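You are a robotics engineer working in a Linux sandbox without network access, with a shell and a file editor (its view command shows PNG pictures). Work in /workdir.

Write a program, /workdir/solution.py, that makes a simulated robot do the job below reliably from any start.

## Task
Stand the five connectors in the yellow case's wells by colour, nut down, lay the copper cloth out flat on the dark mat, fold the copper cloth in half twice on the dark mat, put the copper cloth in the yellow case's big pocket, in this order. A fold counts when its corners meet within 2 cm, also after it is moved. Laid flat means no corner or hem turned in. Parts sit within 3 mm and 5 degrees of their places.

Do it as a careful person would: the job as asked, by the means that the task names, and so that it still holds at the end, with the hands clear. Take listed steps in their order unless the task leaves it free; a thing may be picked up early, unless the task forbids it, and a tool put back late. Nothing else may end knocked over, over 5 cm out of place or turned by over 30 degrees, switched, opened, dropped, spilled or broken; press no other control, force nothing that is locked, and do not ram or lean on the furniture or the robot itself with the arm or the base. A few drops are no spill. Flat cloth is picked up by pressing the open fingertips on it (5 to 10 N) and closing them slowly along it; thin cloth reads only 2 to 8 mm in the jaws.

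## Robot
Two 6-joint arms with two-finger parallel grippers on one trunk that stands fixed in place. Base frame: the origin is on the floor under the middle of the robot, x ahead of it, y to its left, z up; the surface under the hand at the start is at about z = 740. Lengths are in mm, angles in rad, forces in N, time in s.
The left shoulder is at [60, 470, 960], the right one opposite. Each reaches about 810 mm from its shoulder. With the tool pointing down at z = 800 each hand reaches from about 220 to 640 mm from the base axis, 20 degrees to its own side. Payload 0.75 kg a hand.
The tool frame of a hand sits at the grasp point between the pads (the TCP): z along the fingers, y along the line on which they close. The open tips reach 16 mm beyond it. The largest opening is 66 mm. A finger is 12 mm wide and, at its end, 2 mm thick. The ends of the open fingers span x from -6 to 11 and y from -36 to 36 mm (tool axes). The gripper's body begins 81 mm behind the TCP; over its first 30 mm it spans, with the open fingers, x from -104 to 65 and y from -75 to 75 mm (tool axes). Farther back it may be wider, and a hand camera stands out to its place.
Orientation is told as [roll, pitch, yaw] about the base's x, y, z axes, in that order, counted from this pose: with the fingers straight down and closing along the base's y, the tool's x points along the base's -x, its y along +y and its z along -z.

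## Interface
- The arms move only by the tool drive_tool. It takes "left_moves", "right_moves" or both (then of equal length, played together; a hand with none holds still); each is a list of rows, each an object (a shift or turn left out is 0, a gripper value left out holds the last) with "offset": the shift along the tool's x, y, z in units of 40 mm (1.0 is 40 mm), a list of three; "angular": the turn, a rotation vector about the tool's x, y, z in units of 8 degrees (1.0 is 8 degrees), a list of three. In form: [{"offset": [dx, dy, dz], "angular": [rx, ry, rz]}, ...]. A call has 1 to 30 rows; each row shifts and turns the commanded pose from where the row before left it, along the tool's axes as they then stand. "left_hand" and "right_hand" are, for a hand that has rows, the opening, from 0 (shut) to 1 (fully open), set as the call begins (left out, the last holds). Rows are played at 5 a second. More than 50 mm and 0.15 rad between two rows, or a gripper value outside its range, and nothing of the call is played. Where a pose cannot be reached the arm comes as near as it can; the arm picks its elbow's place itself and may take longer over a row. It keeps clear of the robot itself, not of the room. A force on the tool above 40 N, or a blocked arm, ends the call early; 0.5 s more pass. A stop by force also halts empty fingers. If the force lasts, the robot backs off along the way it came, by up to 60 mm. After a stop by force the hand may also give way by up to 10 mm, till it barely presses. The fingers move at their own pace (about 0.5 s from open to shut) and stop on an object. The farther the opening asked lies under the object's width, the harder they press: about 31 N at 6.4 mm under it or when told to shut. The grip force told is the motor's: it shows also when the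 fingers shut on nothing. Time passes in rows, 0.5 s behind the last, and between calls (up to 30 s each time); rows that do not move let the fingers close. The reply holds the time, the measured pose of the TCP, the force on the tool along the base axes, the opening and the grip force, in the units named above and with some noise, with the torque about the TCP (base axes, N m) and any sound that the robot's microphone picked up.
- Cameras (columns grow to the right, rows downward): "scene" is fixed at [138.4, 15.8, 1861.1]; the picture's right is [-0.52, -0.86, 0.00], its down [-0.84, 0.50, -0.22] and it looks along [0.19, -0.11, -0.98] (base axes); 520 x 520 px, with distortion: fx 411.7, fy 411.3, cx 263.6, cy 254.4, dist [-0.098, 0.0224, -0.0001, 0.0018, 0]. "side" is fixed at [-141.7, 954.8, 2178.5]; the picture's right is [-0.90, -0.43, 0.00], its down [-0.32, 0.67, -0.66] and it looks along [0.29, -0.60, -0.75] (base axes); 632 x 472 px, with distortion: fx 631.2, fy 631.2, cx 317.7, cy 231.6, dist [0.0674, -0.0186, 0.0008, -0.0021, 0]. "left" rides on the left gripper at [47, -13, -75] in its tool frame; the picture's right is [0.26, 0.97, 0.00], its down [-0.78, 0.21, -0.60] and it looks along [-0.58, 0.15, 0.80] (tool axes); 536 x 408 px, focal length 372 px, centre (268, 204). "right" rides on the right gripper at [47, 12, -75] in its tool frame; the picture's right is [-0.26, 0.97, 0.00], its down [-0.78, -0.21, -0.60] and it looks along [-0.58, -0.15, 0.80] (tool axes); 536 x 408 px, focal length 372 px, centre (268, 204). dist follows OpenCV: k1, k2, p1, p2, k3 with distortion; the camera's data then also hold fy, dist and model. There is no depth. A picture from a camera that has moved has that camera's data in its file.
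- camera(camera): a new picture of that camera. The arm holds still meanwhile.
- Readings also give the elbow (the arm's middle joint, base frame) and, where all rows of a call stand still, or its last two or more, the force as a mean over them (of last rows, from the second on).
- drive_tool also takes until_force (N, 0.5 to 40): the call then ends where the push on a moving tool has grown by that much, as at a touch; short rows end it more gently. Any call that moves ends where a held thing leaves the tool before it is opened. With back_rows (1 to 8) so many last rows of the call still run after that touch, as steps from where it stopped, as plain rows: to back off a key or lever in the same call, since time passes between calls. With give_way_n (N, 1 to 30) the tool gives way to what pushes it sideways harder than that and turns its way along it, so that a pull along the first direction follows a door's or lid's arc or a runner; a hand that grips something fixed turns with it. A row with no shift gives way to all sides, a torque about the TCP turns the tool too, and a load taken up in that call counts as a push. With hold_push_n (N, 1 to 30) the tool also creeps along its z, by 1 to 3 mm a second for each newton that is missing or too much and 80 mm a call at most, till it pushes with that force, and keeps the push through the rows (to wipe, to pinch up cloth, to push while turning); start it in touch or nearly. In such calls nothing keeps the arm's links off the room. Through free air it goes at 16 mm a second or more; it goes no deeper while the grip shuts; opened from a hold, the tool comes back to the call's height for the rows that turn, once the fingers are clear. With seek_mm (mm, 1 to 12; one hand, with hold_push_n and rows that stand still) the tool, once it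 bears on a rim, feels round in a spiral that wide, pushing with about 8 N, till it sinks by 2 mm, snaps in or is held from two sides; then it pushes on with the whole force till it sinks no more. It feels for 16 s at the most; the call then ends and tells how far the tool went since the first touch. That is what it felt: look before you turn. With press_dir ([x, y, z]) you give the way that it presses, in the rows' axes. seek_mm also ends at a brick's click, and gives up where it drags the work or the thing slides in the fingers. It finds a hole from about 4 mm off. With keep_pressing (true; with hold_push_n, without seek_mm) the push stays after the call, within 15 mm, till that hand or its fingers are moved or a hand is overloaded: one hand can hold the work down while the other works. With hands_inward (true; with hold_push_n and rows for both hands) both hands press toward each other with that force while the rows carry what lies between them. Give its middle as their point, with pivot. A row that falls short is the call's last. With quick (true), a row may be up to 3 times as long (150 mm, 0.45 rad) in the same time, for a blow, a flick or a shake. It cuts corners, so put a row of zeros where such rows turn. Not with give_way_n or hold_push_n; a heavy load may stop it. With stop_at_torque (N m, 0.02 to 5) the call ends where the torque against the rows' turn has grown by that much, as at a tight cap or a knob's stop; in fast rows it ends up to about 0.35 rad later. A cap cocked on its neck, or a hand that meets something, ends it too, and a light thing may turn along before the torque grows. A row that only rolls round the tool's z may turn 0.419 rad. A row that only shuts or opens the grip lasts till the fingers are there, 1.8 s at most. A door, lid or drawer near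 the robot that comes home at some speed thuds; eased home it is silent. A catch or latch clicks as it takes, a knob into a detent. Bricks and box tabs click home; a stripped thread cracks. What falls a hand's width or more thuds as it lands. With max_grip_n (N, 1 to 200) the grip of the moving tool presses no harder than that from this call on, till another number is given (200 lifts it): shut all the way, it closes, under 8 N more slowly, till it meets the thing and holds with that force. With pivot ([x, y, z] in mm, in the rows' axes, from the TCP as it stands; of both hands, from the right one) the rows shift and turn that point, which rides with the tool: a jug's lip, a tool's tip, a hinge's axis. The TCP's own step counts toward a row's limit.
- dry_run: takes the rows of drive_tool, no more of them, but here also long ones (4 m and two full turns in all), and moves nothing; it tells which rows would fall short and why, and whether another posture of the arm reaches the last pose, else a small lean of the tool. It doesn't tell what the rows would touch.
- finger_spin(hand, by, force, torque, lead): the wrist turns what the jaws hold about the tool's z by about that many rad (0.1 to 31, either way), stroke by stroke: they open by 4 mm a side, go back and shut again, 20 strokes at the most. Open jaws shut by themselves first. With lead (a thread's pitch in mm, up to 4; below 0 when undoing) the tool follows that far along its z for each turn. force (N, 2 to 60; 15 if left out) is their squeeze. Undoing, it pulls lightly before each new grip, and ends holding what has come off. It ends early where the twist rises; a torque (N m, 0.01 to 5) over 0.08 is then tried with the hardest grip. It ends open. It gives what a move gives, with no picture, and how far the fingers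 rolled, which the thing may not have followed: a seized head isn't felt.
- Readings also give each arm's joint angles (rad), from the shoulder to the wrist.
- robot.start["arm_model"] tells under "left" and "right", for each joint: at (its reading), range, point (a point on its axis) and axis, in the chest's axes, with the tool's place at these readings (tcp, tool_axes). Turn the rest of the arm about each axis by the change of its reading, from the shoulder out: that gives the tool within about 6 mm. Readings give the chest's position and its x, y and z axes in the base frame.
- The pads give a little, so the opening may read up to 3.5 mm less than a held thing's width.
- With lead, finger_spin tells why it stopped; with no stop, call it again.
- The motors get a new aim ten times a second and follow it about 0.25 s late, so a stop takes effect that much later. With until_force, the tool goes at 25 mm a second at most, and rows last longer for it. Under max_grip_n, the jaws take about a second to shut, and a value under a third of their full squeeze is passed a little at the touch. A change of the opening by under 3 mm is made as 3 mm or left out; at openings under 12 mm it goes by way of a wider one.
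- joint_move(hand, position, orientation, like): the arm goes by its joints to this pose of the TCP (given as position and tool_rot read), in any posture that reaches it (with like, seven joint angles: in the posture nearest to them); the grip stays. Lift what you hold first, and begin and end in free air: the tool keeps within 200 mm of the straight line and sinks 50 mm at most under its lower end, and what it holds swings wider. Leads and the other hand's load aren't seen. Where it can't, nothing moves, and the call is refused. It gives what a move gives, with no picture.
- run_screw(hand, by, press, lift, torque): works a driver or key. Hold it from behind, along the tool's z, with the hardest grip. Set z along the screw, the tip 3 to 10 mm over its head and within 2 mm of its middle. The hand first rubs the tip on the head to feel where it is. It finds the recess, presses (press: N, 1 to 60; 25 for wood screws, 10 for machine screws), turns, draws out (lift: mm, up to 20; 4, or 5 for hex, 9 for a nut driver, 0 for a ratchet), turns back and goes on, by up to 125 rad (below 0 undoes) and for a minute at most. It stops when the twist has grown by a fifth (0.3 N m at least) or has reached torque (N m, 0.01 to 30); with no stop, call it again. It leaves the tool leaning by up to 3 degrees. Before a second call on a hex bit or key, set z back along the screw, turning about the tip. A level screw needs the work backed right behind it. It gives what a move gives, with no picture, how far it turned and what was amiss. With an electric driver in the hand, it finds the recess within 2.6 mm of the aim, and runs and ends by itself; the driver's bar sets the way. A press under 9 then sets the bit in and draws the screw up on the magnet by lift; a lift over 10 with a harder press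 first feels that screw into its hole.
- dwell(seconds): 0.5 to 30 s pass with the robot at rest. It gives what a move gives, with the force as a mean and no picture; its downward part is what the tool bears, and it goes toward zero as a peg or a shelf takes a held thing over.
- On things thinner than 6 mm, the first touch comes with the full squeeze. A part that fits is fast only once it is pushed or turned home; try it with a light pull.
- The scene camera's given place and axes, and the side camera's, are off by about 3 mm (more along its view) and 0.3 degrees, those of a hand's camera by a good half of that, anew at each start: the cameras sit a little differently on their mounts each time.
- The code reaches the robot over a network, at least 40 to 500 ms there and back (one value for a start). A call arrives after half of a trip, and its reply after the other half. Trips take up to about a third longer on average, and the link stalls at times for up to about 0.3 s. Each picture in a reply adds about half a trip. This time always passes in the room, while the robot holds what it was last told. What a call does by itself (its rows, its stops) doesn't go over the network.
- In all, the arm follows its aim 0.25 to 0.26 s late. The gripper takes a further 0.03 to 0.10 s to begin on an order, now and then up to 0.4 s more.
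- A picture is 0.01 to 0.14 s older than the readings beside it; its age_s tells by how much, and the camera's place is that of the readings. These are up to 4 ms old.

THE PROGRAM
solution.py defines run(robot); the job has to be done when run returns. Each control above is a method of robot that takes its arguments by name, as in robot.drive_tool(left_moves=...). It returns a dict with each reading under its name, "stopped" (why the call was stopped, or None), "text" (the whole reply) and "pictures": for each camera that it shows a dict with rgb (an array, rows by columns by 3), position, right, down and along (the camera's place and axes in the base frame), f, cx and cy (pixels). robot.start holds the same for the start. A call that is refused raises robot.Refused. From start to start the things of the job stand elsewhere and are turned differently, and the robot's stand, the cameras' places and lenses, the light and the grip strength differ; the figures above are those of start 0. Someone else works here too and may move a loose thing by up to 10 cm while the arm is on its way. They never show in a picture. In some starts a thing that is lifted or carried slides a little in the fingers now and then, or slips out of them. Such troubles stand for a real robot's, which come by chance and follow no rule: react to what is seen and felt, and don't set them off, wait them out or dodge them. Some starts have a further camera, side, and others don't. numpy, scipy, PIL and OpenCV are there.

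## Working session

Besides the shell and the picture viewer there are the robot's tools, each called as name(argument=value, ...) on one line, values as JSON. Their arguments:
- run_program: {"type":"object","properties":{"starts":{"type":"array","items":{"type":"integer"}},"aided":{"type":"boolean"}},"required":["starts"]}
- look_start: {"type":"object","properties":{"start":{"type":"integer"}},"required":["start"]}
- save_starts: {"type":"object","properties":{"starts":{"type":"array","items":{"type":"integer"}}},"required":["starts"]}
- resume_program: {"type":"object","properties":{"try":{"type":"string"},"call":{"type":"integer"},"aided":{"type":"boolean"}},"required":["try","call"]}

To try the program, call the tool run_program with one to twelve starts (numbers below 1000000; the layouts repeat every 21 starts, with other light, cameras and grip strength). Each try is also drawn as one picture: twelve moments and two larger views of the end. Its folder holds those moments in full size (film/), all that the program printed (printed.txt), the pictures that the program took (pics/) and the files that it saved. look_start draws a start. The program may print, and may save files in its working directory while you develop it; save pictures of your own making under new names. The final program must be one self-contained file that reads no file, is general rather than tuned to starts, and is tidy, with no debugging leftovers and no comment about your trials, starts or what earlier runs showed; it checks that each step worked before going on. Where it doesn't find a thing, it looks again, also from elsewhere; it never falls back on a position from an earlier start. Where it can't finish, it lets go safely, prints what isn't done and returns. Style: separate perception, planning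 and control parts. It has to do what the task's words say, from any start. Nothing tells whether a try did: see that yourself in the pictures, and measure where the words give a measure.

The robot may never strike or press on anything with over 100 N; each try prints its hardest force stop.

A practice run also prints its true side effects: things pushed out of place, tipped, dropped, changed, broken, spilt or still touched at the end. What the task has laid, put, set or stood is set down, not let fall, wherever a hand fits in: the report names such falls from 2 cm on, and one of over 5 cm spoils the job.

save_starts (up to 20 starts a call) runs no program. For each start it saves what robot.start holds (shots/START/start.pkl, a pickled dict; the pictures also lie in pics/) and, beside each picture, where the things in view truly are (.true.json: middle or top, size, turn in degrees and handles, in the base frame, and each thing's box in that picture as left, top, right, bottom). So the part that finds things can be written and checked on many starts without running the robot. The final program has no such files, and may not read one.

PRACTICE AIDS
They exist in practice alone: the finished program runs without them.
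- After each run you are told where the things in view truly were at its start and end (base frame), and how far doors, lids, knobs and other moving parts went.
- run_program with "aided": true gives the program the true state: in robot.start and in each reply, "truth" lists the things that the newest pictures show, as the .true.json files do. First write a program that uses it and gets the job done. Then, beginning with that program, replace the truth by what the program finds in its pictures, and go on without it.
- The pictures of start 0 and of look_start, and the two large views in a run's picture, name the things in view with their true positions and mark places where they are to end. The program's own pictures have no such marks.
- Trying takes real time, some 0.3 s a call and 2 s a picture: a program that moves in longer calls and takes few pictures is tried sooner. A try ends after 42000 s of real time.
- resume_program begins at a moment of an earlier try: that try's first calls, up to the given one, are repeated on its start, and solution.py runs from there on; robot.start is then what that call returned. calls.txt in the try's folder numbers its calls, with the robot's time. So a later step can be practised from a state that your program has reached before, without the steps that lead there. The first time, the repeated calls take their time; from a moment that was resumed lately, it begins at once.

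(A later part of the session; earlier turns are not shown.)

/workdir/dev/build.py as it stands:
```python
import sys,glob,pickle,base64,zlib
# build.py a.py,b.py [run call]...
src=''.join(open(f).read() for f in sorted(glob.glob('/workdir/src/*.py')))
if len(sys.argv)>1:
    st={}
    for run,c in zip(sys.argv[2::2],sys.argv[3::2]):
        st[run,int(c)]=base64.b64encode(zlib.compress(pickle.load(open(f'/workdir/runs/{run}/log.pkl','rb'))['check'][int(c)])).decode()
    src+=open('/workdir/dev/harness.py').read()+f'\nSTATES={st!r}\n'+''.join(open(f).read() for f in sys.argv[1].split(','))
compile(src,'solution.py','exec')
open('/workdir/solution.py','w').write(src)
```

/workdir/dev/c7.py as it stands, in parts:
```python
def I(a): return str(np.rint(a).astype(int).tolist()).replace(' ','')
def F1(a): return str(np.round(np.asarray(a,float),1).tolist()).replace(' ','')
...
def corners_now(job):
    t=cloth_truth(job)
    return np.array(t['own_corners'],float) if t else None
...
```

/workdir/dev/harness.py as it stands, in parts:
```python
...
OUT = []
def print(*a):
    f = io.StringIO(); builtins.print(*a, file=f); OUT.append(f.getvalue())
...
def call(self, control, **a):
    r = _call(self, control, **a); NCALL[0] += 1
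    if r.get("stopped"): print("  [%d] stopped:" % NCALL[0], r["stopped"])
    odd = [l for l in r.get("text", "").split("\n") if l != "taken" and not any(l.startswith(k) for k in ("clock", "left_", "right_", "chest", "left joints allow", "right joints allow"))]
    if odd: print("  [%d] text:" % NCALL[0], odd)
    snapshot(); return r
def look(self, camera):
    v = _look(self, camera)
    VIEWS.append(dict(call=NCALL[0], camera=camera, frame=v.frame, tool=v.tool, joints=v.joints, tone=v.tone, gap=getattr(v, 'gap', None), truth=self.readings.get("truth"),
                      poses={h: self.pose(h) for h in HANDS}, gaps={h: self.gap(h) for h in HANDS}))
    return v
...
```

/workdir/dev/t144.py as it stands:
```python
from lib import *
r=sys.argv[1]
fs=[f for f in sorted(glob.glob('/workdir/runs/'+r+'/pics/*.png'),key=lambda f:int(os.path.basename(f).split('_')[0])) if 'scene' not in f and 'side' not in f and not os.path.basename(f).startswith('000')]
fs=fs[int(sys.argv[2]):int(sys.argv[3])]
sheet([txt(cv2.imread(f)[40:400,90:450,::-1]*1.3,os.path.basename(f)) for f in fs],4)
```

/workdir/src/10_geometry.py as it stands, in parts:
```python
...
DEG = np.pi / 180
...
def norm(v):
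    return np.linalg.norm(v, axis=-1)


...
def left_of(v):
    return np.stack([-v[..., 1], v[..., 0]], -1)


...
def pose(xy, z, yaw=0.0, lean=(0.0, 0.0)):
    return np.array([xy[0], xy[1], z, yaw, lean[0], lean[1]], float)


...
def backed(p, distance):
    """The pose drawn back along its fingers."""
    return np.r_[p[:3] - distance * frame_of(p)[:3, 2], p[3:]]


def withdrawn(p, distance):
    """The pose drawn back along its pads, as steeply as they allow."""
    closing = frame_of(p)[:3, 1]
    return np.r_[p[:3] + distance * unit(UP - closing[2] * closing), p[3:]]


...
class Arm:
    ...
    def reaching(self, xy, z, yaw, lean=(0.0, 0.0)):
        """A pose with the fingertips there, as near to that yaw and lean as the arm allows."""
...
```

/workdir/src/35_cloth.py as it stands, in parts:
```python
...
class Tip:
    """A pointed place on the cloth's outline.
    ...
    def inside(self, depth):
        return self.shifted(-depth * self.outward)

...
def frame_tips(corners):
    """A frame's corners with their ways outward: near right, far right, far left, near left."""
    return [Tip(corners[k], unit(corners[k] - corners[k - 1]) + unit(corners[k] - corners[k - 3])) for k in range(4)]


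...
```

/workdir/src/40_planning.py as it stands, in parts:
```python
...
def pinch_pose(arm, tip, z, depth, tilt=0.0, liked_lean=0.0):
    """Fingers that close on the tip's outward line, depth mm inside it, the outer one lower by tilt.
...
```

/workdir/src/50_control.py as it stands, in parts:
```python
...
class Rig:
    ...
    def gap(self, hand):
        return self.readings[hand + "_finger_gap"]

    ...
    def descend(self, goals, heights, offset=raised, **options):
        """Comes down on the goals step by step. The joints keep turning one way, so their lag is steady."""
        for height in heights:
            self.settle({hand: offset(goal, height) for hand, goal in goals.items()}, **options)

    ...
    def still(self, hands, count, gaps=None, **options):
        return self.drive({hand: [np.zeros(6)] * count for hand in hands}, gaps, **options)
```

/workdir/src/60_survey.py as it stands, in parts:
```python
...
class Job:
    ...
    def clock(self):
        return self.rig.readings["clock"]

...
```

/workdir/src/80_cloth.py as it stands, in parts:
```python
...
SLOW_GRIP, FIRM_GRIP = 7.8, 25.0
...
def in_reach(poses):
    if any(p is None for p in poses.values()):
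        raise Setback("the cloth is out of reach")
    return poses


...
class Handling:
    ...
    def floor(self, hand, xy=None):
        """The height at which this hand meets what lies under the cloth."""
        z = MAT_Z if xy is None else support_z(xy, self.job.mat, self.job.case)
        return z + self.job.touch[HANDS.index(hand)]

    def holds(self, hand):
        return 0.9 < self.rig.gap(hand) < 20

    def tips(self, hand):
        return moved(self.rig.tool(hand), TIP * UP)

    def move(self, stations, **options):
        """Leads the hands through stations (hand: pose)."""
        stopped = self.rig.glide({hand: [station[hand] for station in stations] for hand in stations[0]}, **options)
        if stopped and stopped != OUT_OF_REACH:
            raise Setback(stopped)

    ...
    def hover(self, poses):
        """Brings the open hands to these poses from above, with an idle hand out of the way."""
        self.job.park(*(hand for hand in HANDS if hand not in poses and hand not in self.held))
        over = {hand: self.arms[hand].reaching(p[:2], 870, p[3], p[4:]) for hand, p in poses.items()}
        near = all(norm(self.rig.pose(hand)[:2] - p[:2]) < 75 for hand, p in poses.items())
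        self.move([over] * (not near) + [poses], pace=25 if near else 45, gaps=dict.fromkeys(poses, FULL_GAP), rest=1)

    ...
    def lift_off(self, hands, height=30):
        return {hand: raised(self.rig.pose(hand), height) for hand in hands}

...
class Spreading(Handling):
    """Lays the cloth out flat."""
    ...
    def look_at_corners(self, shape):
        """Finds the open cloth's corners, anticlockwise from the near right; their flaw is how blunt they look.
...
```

View /workdir/pics/a.png

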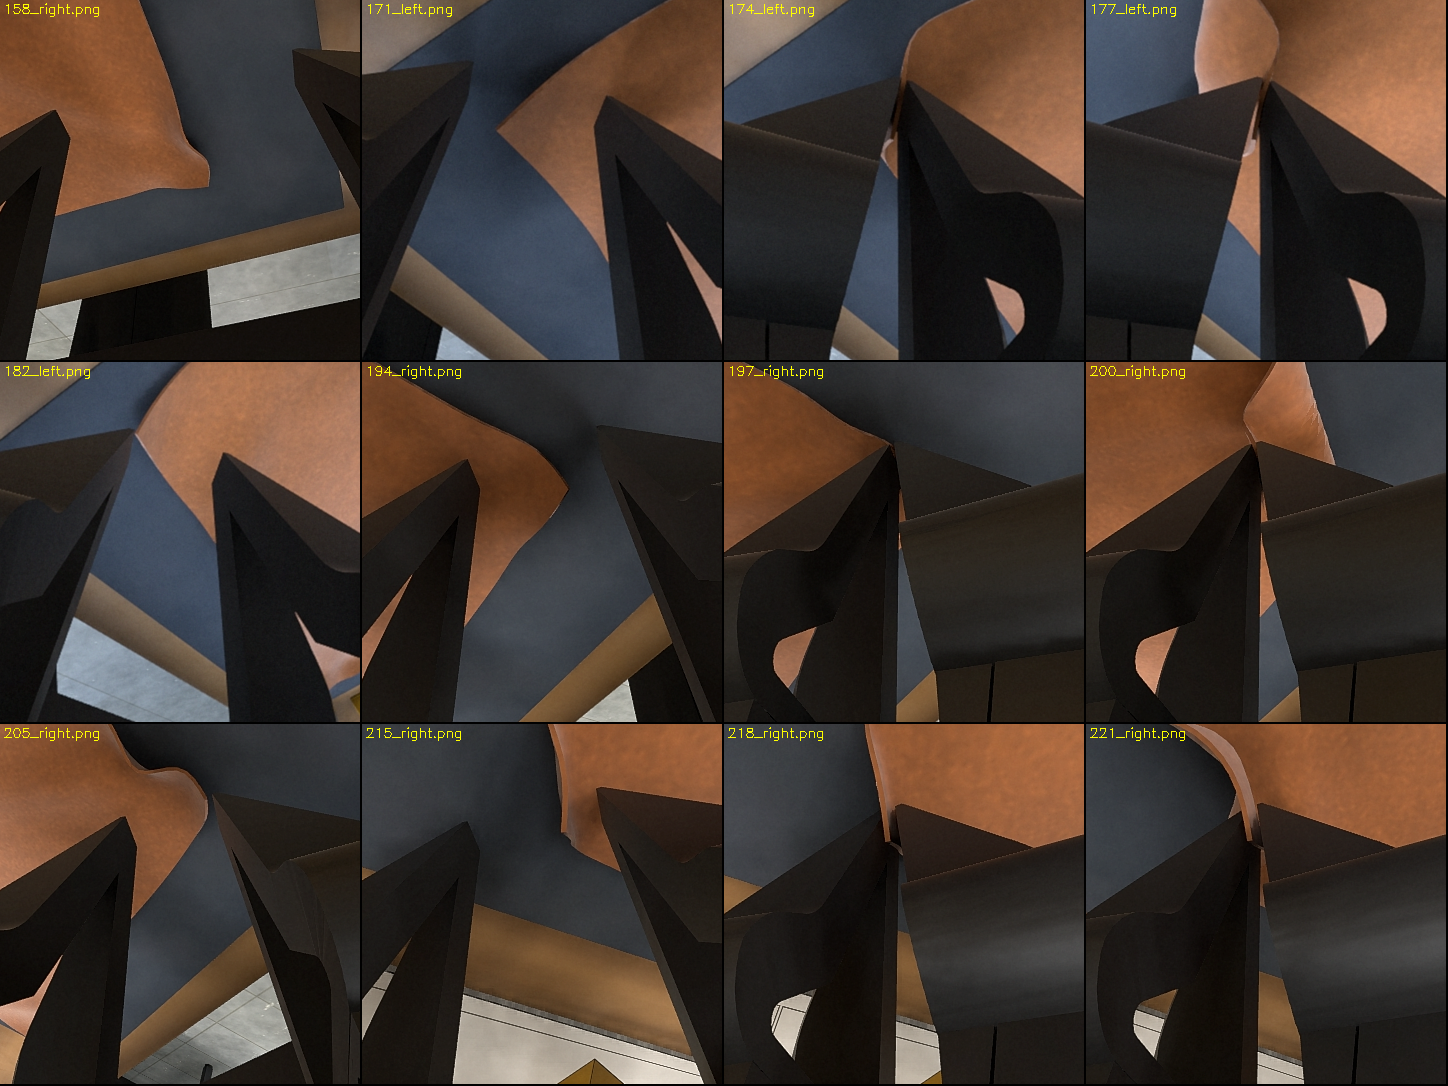

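```bash
cd /workdir/dev; cat > c10.py <<'E'

def true_tip(job,corner):
    job.rig.look('scene'); c=corners_now(job)
    if c is None: return '?'
    k=norm(c[:,:2]-corner.xy).argmin(); d=c[k,:2]-corner.xy
    return 'c%d short %.0f aside %.0f z %.0f'%(k,-d@corner.outward,d@left_of(corner.outward),c[k,2]-743)
def unbend(self,hand,corner,H=3.5,X=60,Z=35,tilt=0.0,depth=13,wait=0):
    arm,rig=self.arms[hand],self.rig
    print('[%d] UNBEND'%NCALL[0],hand,H,X,Z,tilt,depth,wait)
    p=in_reach({hand:pinch_pose(arm,corner,self.floor(hand),depth)})[hand]
    self.hover({hand:backed(p,42)})
    rig.descend({hand:p},[30,20],backed,gaps={hand:36})
    rig.descend({hand:p},[12,7,H+1])
    rig.still([hand],4,gaps={hand:0},max_grip_n=FIRM_GRIP)
    print('   shut',rig.gap(hand),F1((rig.pose(hand)-p)[:3]),true_tip(self.job,corner))
    if self.holds(hand):
        def st(x,z,t): return {hand:arm.reaching(corner.inside(depth+x).xy,self.floor(hand)+z,p[3],-t*corner.outward)}
        self.move([st(.25*X,.7*Z,0),st(X,Z,tilt)],pace=12,rest=1)
        if wait: rig.call('dwell',seconds=wait)
        print('   over',rig.gap(hand),I(self.tips(hand)-(*corner.xy,744)),I(rig.pose(hand)[3:]/DEG),true_tip(self.job,corner)); rig.look(hand)
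        self.move([st(.25*X,.7*Z,max(tilt,.4)),st(4,12,.6)],pace=12)
    rig.still([hand],1,gaps={hand:24})
    self.move([{hand:withdrawn(rig.pose(hand),45)}],pace=15)
    print('   after',true_tip(self.job,corner),'t',int(self.job.clock())); rig.look(hand)
def iron(self,hand,corner,depth,push,waits):
    arm,rig=self.arms[hand],self.rig
    p=pinch_pose(arm,Tip(corner.inside(depth).xy,left_of(corner.outward)),self.floor(hand),0)
    self.hover({hand:backed(p,42)})
    q=p-np.r_[10*corner.outward,0,0,0,0]
    for w in waits:
        rig.descend({hand:q},[20,12],gaps={hand:0})
        rig.descend({hand:p},[6,-1]); rig.still([hand],4,hold_push_n=push)
        if w: rig.call('dwell',seconds=w)
        print('   ironing',w,F1((rig.pose(hand)-p)[:3]),true_tip(self.job,corner))
        self.move([self.lift_off([hand],30)],pace=15,rest=2)
        print('   after',true_tip(self.job,corner),'t',int(self.job.clock()))
Spreading.unbend=unbend; Spreading.iron=iron
E
cat > e80.py <<'E'
def experiment(job):
    S=Spreading(job); nR,fR,fL,nL=frame_tips(np.array([[275.,-168],[599,-169],[612,152],[284,155]]))
    S.iron('left',nL,7,6,(0,20)); S.unbend('left',nL,X=85,Z=28,tilt=.6,depth=11); S.unbend('right',nR,wait=12)
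    builtins.print(''.join(l for l in OUT if 'text' not in l))
E
python3 build.py c7.py,c8.py,c10.py,e80.py 071_start160 119
```

```text
(no output)
```

resume_program(try="071_start160", call=119, aided=true)

```text
start 160: the program ran to its end; ended at 327 s after 54 calls; force stops 0; side effects: none; picture: runs/084_start160/film.png
truly, at the start (base frame, mm): red attenuator middle [382.0, -639.0, 768.0], turned 45.0 degrees; orange attenuator middle [238.0, -474.0, 768.0], turned -114.0 degrees; blue attenuator middle [256.0, -267.0, 768.0], turned -92.0 degrees; white finned load middle [406.0, -537.0, 769.0], turned 21.0 degrees; green stub aerial middle [242.0, -375.0, 780.0], turned -101.0 degrees; copper cloth middle [429.0, 324.0, 758.0], its own corners [[467.0, 413.0, 741.0], [422.0, 339.0, 741.0], [369.0, 225.0, 741.0], [512.0, 363.0, 742.0]], 22% lying open; dark mat top [430.0, -30.0, 742.0], turned -90.0 degrees; yellow case's big pocket top [465.0, -375.0, 744.0], turned -90.0 degrees; yellow case middle [435.0, -375.0, 757.0], turned -90.0 degrees
truly, at the end (base frame, mm): red attenuator middle [382.0, -639.0, 768.0], turned 45.0 degrees; orange attenuator middle [238.0, -474.0, 768.0], turned -114.0 degrees; blue attenuator middle [256.0, -267.0, 768.0], turned -92.0 degrees; white finned load middle [406.0, -537.0, 769.0], turned 21.0 degrees; green stub aerial middle [242.0, -375.0, 780.0], turned -101.0 degrees; copper cloth middle [438.0, -7.0, 744.0], its own corners [[277.0, -161.0, 755.0], [577.0, -154.0, 765.0], [602.0, 152.0, 743.0], [284.0, 152.0, 746.0]], 98% lying open; dark mat top [430.0, -30.0, 742.0], turned -90.0 degrees; yellow case's big pocket top [465.0, -375.0, 744.0], turned -90.0 degrees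; yellow case middle [435.0, -375.0, 757.0], turned -90.0 degrees
resumed ('071_start160', 119) 215.6 216.0
   ironing 0 [0.7,-1.9,0.3] c3 short 3 aside -0 z -1
   after c3 short 4 aside -1 z 10 t 237
   ironing 20 [2.4,-0.9,0.3] c3 short 1 aside -0 z -1
   after c3 short 4 aside -1 z 10 t 266
[139] UNBEND left 3.5 85 28 0.6 11 0
   shut 1.7 [0.7,-1.7,4.8] c3 short 16 aside 1 z 15
   over 1.7 [65,-69,20] [-136,15,-15] c3 short 93 aside 1 z 29
   after c3 short 1 aside 1 z 3 t 286
[155] UNBEND right 3.5 60 35 0.0 13 12
   shut 1.1 [-0.4,0.1,2.8] c0 short 16 aside -4 z 8
   over 0.8 [49,49,32] [134,-1,0] c0 short 74 aside -3 z 39
   after c0 short 6 aside -4 z 12 t 326
```

```bash
cd /workdir/dev; cat > e80.py <<'E'
def experiment(job):
    S=Spreading(job); nR,fR,fL,nL=frame_tips(np.array([[275.,-168],[599,-169],[612,152],[284,155]]))
    S.unbend('left',nL,X=95,Z=28,tilt=.6,depth=11); S.unbend('right',nR,X=95,Z=28,tilt=.6,depth=11); S.unbend('right',fR,X=105,Z=28,tilt=.6,depth=16)
    shape=S.shape(); S.look_at_corners(shape)
    builtins.print(''.join(l for l in OUT if 'text' not in l))
E
python3 build.py c7.py,c8.py,c10.py,e80.py 071_start160 119
```

```text
(no output)
```

resume_program(try="071_start160", call=119, aided=true)

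```text
start 160: the program ran to its end; ended at 304 s after 56 calls; force stops 0; side effects: none; picture: runs/085_start160/film.png
truly, at the start (base frame, mm): red attenuator middle [382.0, -639.0, 768.0], turned 45.0 degrees; orange attenuator middle [238.0, -474.0, 768.0], turned -114.0 degrees; blue attenuator middle [256.0, -267.0, 768.0], turned -92.0 degrees; white finned load middle [406.0, -537.0, 769.0], turned 21.0 degrees; green stub aerial middle [242.0, -375.0, 780.0], turned -101.0 degrees; copper cloth middle [429.0, 324.0, 758.0], its own corners [[467.0, 413.0, 741.0], [422.0, 339.0, 741.0], [369.0, 225.0, 741.0], [512.0, 363.0, 742.0]], 22% lying open; dark mat top [430.0, -30.0, 742.0], turned -90.0 degrees; yellow case's big pocket top [465.0, -375.0, 744.0], turned -90.0 degrees; yellow case middle [435.0, -375.0, 757.0], turned -90.0 degrees
truly, at the end (base frame, mm): red attenuator middle [382.0, -639.0, 768.0], turned 45.0 degrees; orange attenuator middle [238.0, -474.0, 768.0], turned -114.0 degrees; blue attenuator middle [256.0, -267.0, 768.0], turned -92.0 degrees; white finned load middle [406.0, -537.0, 769.0], turned 21.0 degrees; green stub aerial middle [242.0, -375.0, 780.0], turned -101.0 degrees; copper cloth middle [442.0, -5.0, 743.0], its own corners [[282.0, -159.0, 747.0], [588.0, -163.0, 743.0], [601.0, 156.0, 743.0], [288.0, 151.0, 747.0]], 97% lying open; dark mat top [430.0, -30.0, 742.0], turned -90.0 degrees; yellow case's big pocket top [465.0, -375.0, 744.0], turned -90.0 degrees; yellow case middle [435.0, -375.0, 757.0], turned -90.0 degrees; leaflet middle [782.0, -165.0, 873.0], turned -97.0 degrees
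resumed ('071_start160', 119) 215.6 216.0
[119] UNBEND left 3.5 95 28 0.6 11 0
   shut 1.9 [0.8,-1.5,3.9] c3 short 16 aside 1 z 14
   over 1.9 [73,-73,21] [-136,17,-18] c3 short 101 aside -1 z 30
   after c3 short 6 aside -0 z 4 t 242
[137] UNBEND right 3.5 95 28 0.6 11 0
   shut 0.0 [0.0,-0.4,3.8] c0 short 8 aside -5 z 7
   after c0 short 11 aside -2 z 4 t 265
[150] UNBEND right 3.5 105 28 0.6 16 0
   shut 1.3 [-0.2,0.7,4.6] c1 short 13 aside 2 z 14
   over 1.3 [-86,91,26] [44,-17,30] c1 short 117 aside -4 z 34
   after c1 short 12 aside -4 z 0 t 286
[168] SHAPE 1.014/0.97 true [[282,-159,747],[588,-163,743],[601,156,743],[288,151,747]]
      frame [[273,-165],[597,-170],[605,155],[281,158]] [324,325,324,323] ['Tip([582,-160],-34,f17)', 'Tip([280,-158],-135,f10)', 'Tip([287,152],136,f9)', 'Tip([596,152],22,f9)']
   [171] BLUNT 0.9 [605,155] short 2 z 0 sides [313,319]
   [171] BLUNT 8.7 [597,-170] short 11 z 0 sides [306,319]
   [175] BLUNT 2.5 [281,158] short 10 z 4 sides [310,313]
   [175] BLUNT 7.4 [273,-165] short 11 z 4 sides [306,310]
  304 s: corners cut off by 7.4, 8.7, 0.9, 2.5 mm
```

```bash
cd /workdir/dev; python3 t144.py 085_start160 1 13
```

```text
(no output)
```

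View /workdir/pics/a.png

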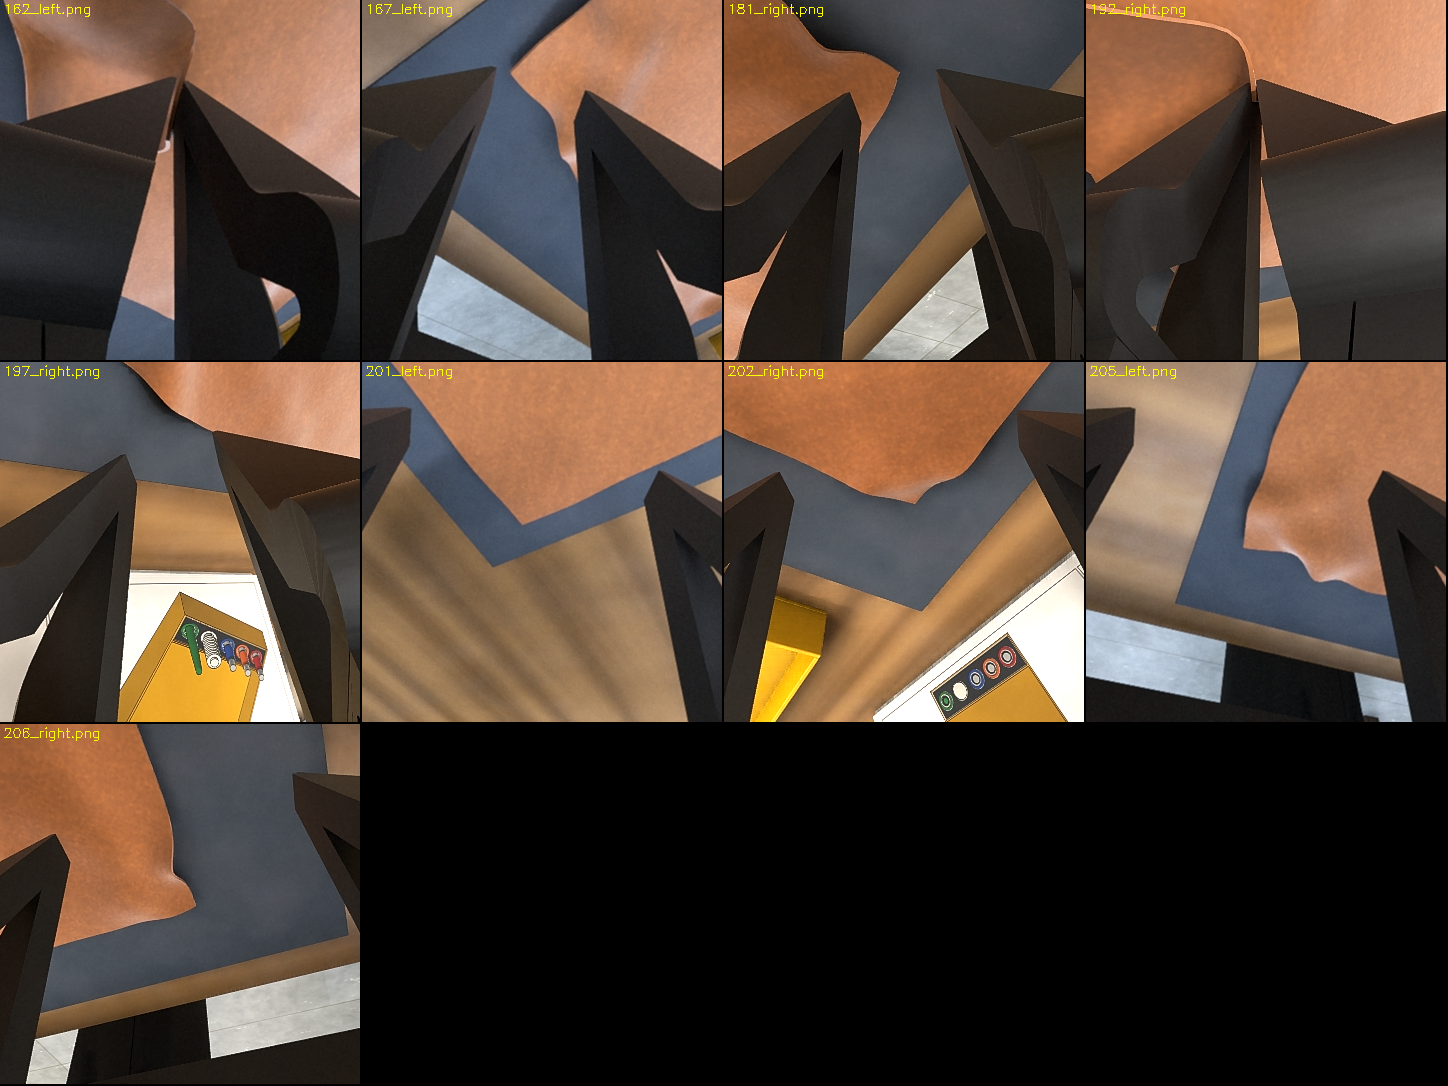

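```bash
cd /workdir/dev; python3 build.py; cmp ../solution.py ../old/solution_082.py && echo same; wc -l ../src/*; cat c10.py; cat e80.py
```

```text
same
   276 ../src/10_geometry.py
   395 ../src/20_vision.py
   240 ../src/30_connectors.py
   256 ../src/35_cloth.py
   230 ../src/40_planning.py
   145 ../src/50_control.py
   106 ../src/60_survey.py
   348 ../src/70_seating.py
   632 ../src/80_cloth.py
   141 ../src/90_packing.py
  2769 total

def true_tip(job,corner):
    job.rig.look('scene'); c=corners_now(job)
    if c is None: return '?'
    k=norm(c[:,:2]-corner.xy).argmin(); d=c[k,:2]-corner.xy
    return 'c%d short %.0f aside %.0f z %.0f'%(k,-d@corner.outward,d@left_of(corner.outward),c[k,2]-743)
def unbend(self,hand,corner,H=3.5,X=60,Z=35,tilt=0.0,depth=13,wait=0):
    arm,rig=self.arms[hand],self.rig
    print('[%d] UNBEND'%NCALL[0],hand,H,X,Z,tilt,depth,wait)
    p=in_reach({hand:pinch_pose(arm,corner,self.floor(hand),depth)})[hand]
    self.hover({hand:backed(p,42)})
    rig.descend({hand:p},[30,20],backed,gaps={hand:36})
    rig.descend({hand:p},[12,7,H+1])
    rig.still([hand],4,gaps={hand:0},max_grip_n=FIRM_GRIP)
    print('   shut',rig.gap(hand),F1((rig.pose(hand)-p)[:3]),true_tip(self.job,corner))
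    if self.holds(hand):
        def st(x,z,t): return {hand:arm.reaching(corner.inside(depth+x).xy,self.floor(hand)+z,p[3],-t*corner.outward)}
        self.move([st(.25*X,.7*Z,0),st(X,Z,tilt)],pace=12,rest=1)
        if wait: rig.call('dwell',seconds=wait)
        print('   over',rig.gap(hand),I(self.tips(hand)-(*corner.xy,744)),I(rig.pose(hand)[3:]/DEG),true_tip(self.job,corner)); rig.look(hand)
        self.move([st(.25*X,.7*Z,max(tilt,.4)),st(4,12,.6)],pace=12)
    rig.still([hand],1,gaps={hand:24})
    self.move([{hand:withdrawn(rig.pose(hand),45)}],pace=15)
    print('   after',true_tip(self.job,corner),'t',int(self.job.clock())); rig.look(hand)
def iron(self,hand,corner,depth,push,waits):
    arm,rig=self.arms[hand],self.rig
    p=pinch_pose(arm,Tip(corner.inside(depth).xy,left_of(corner.outward)),self.floor(hand),0)
    self.hover({hand:backed(p,42)})
    q=p-np.r_[10*corner.outward,0,0,0,0]
    for w in waits:
        rig.descend({hand:q},[20,12],gaps={hand:0})
        rig.descend({hand:p},[6,-1]); rig.still([hand],4,hold_push_n=push)
        if w: rig.call('dwell',seconds=w)
        print('   ironing',w,F1((rig.pose(hand)-p)[:3]),true_tip(self.job,corner))
        self.move([self.lift_off([hand],30)],pace=15,rest=2)
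        print('   after',true_tip(self.job,corner),'t',int(self.job.clock()))
Spreading.unbend=unbend; Spreading.iron=iron
def experiment(job):
    S=Spreading(job); nR,fR,fL,nL=frame_tips(np.array([[275.,-168],[599,-169],[612,152],[284,155]]))
    S.unbend('left',nL,X=95,Z=28,tilt=.6,depth=11); S.unbend('right',nR,X=95,Z=28,tilt=.6,depth=11); S.unbend('right',fR,X=105,Z=28,tilt=.6,depth=16)
    shape=S.shape(); S.look_at_corners(shape)
    builtins.print(''.join(l for l in OUT if 'text' not in l))
```

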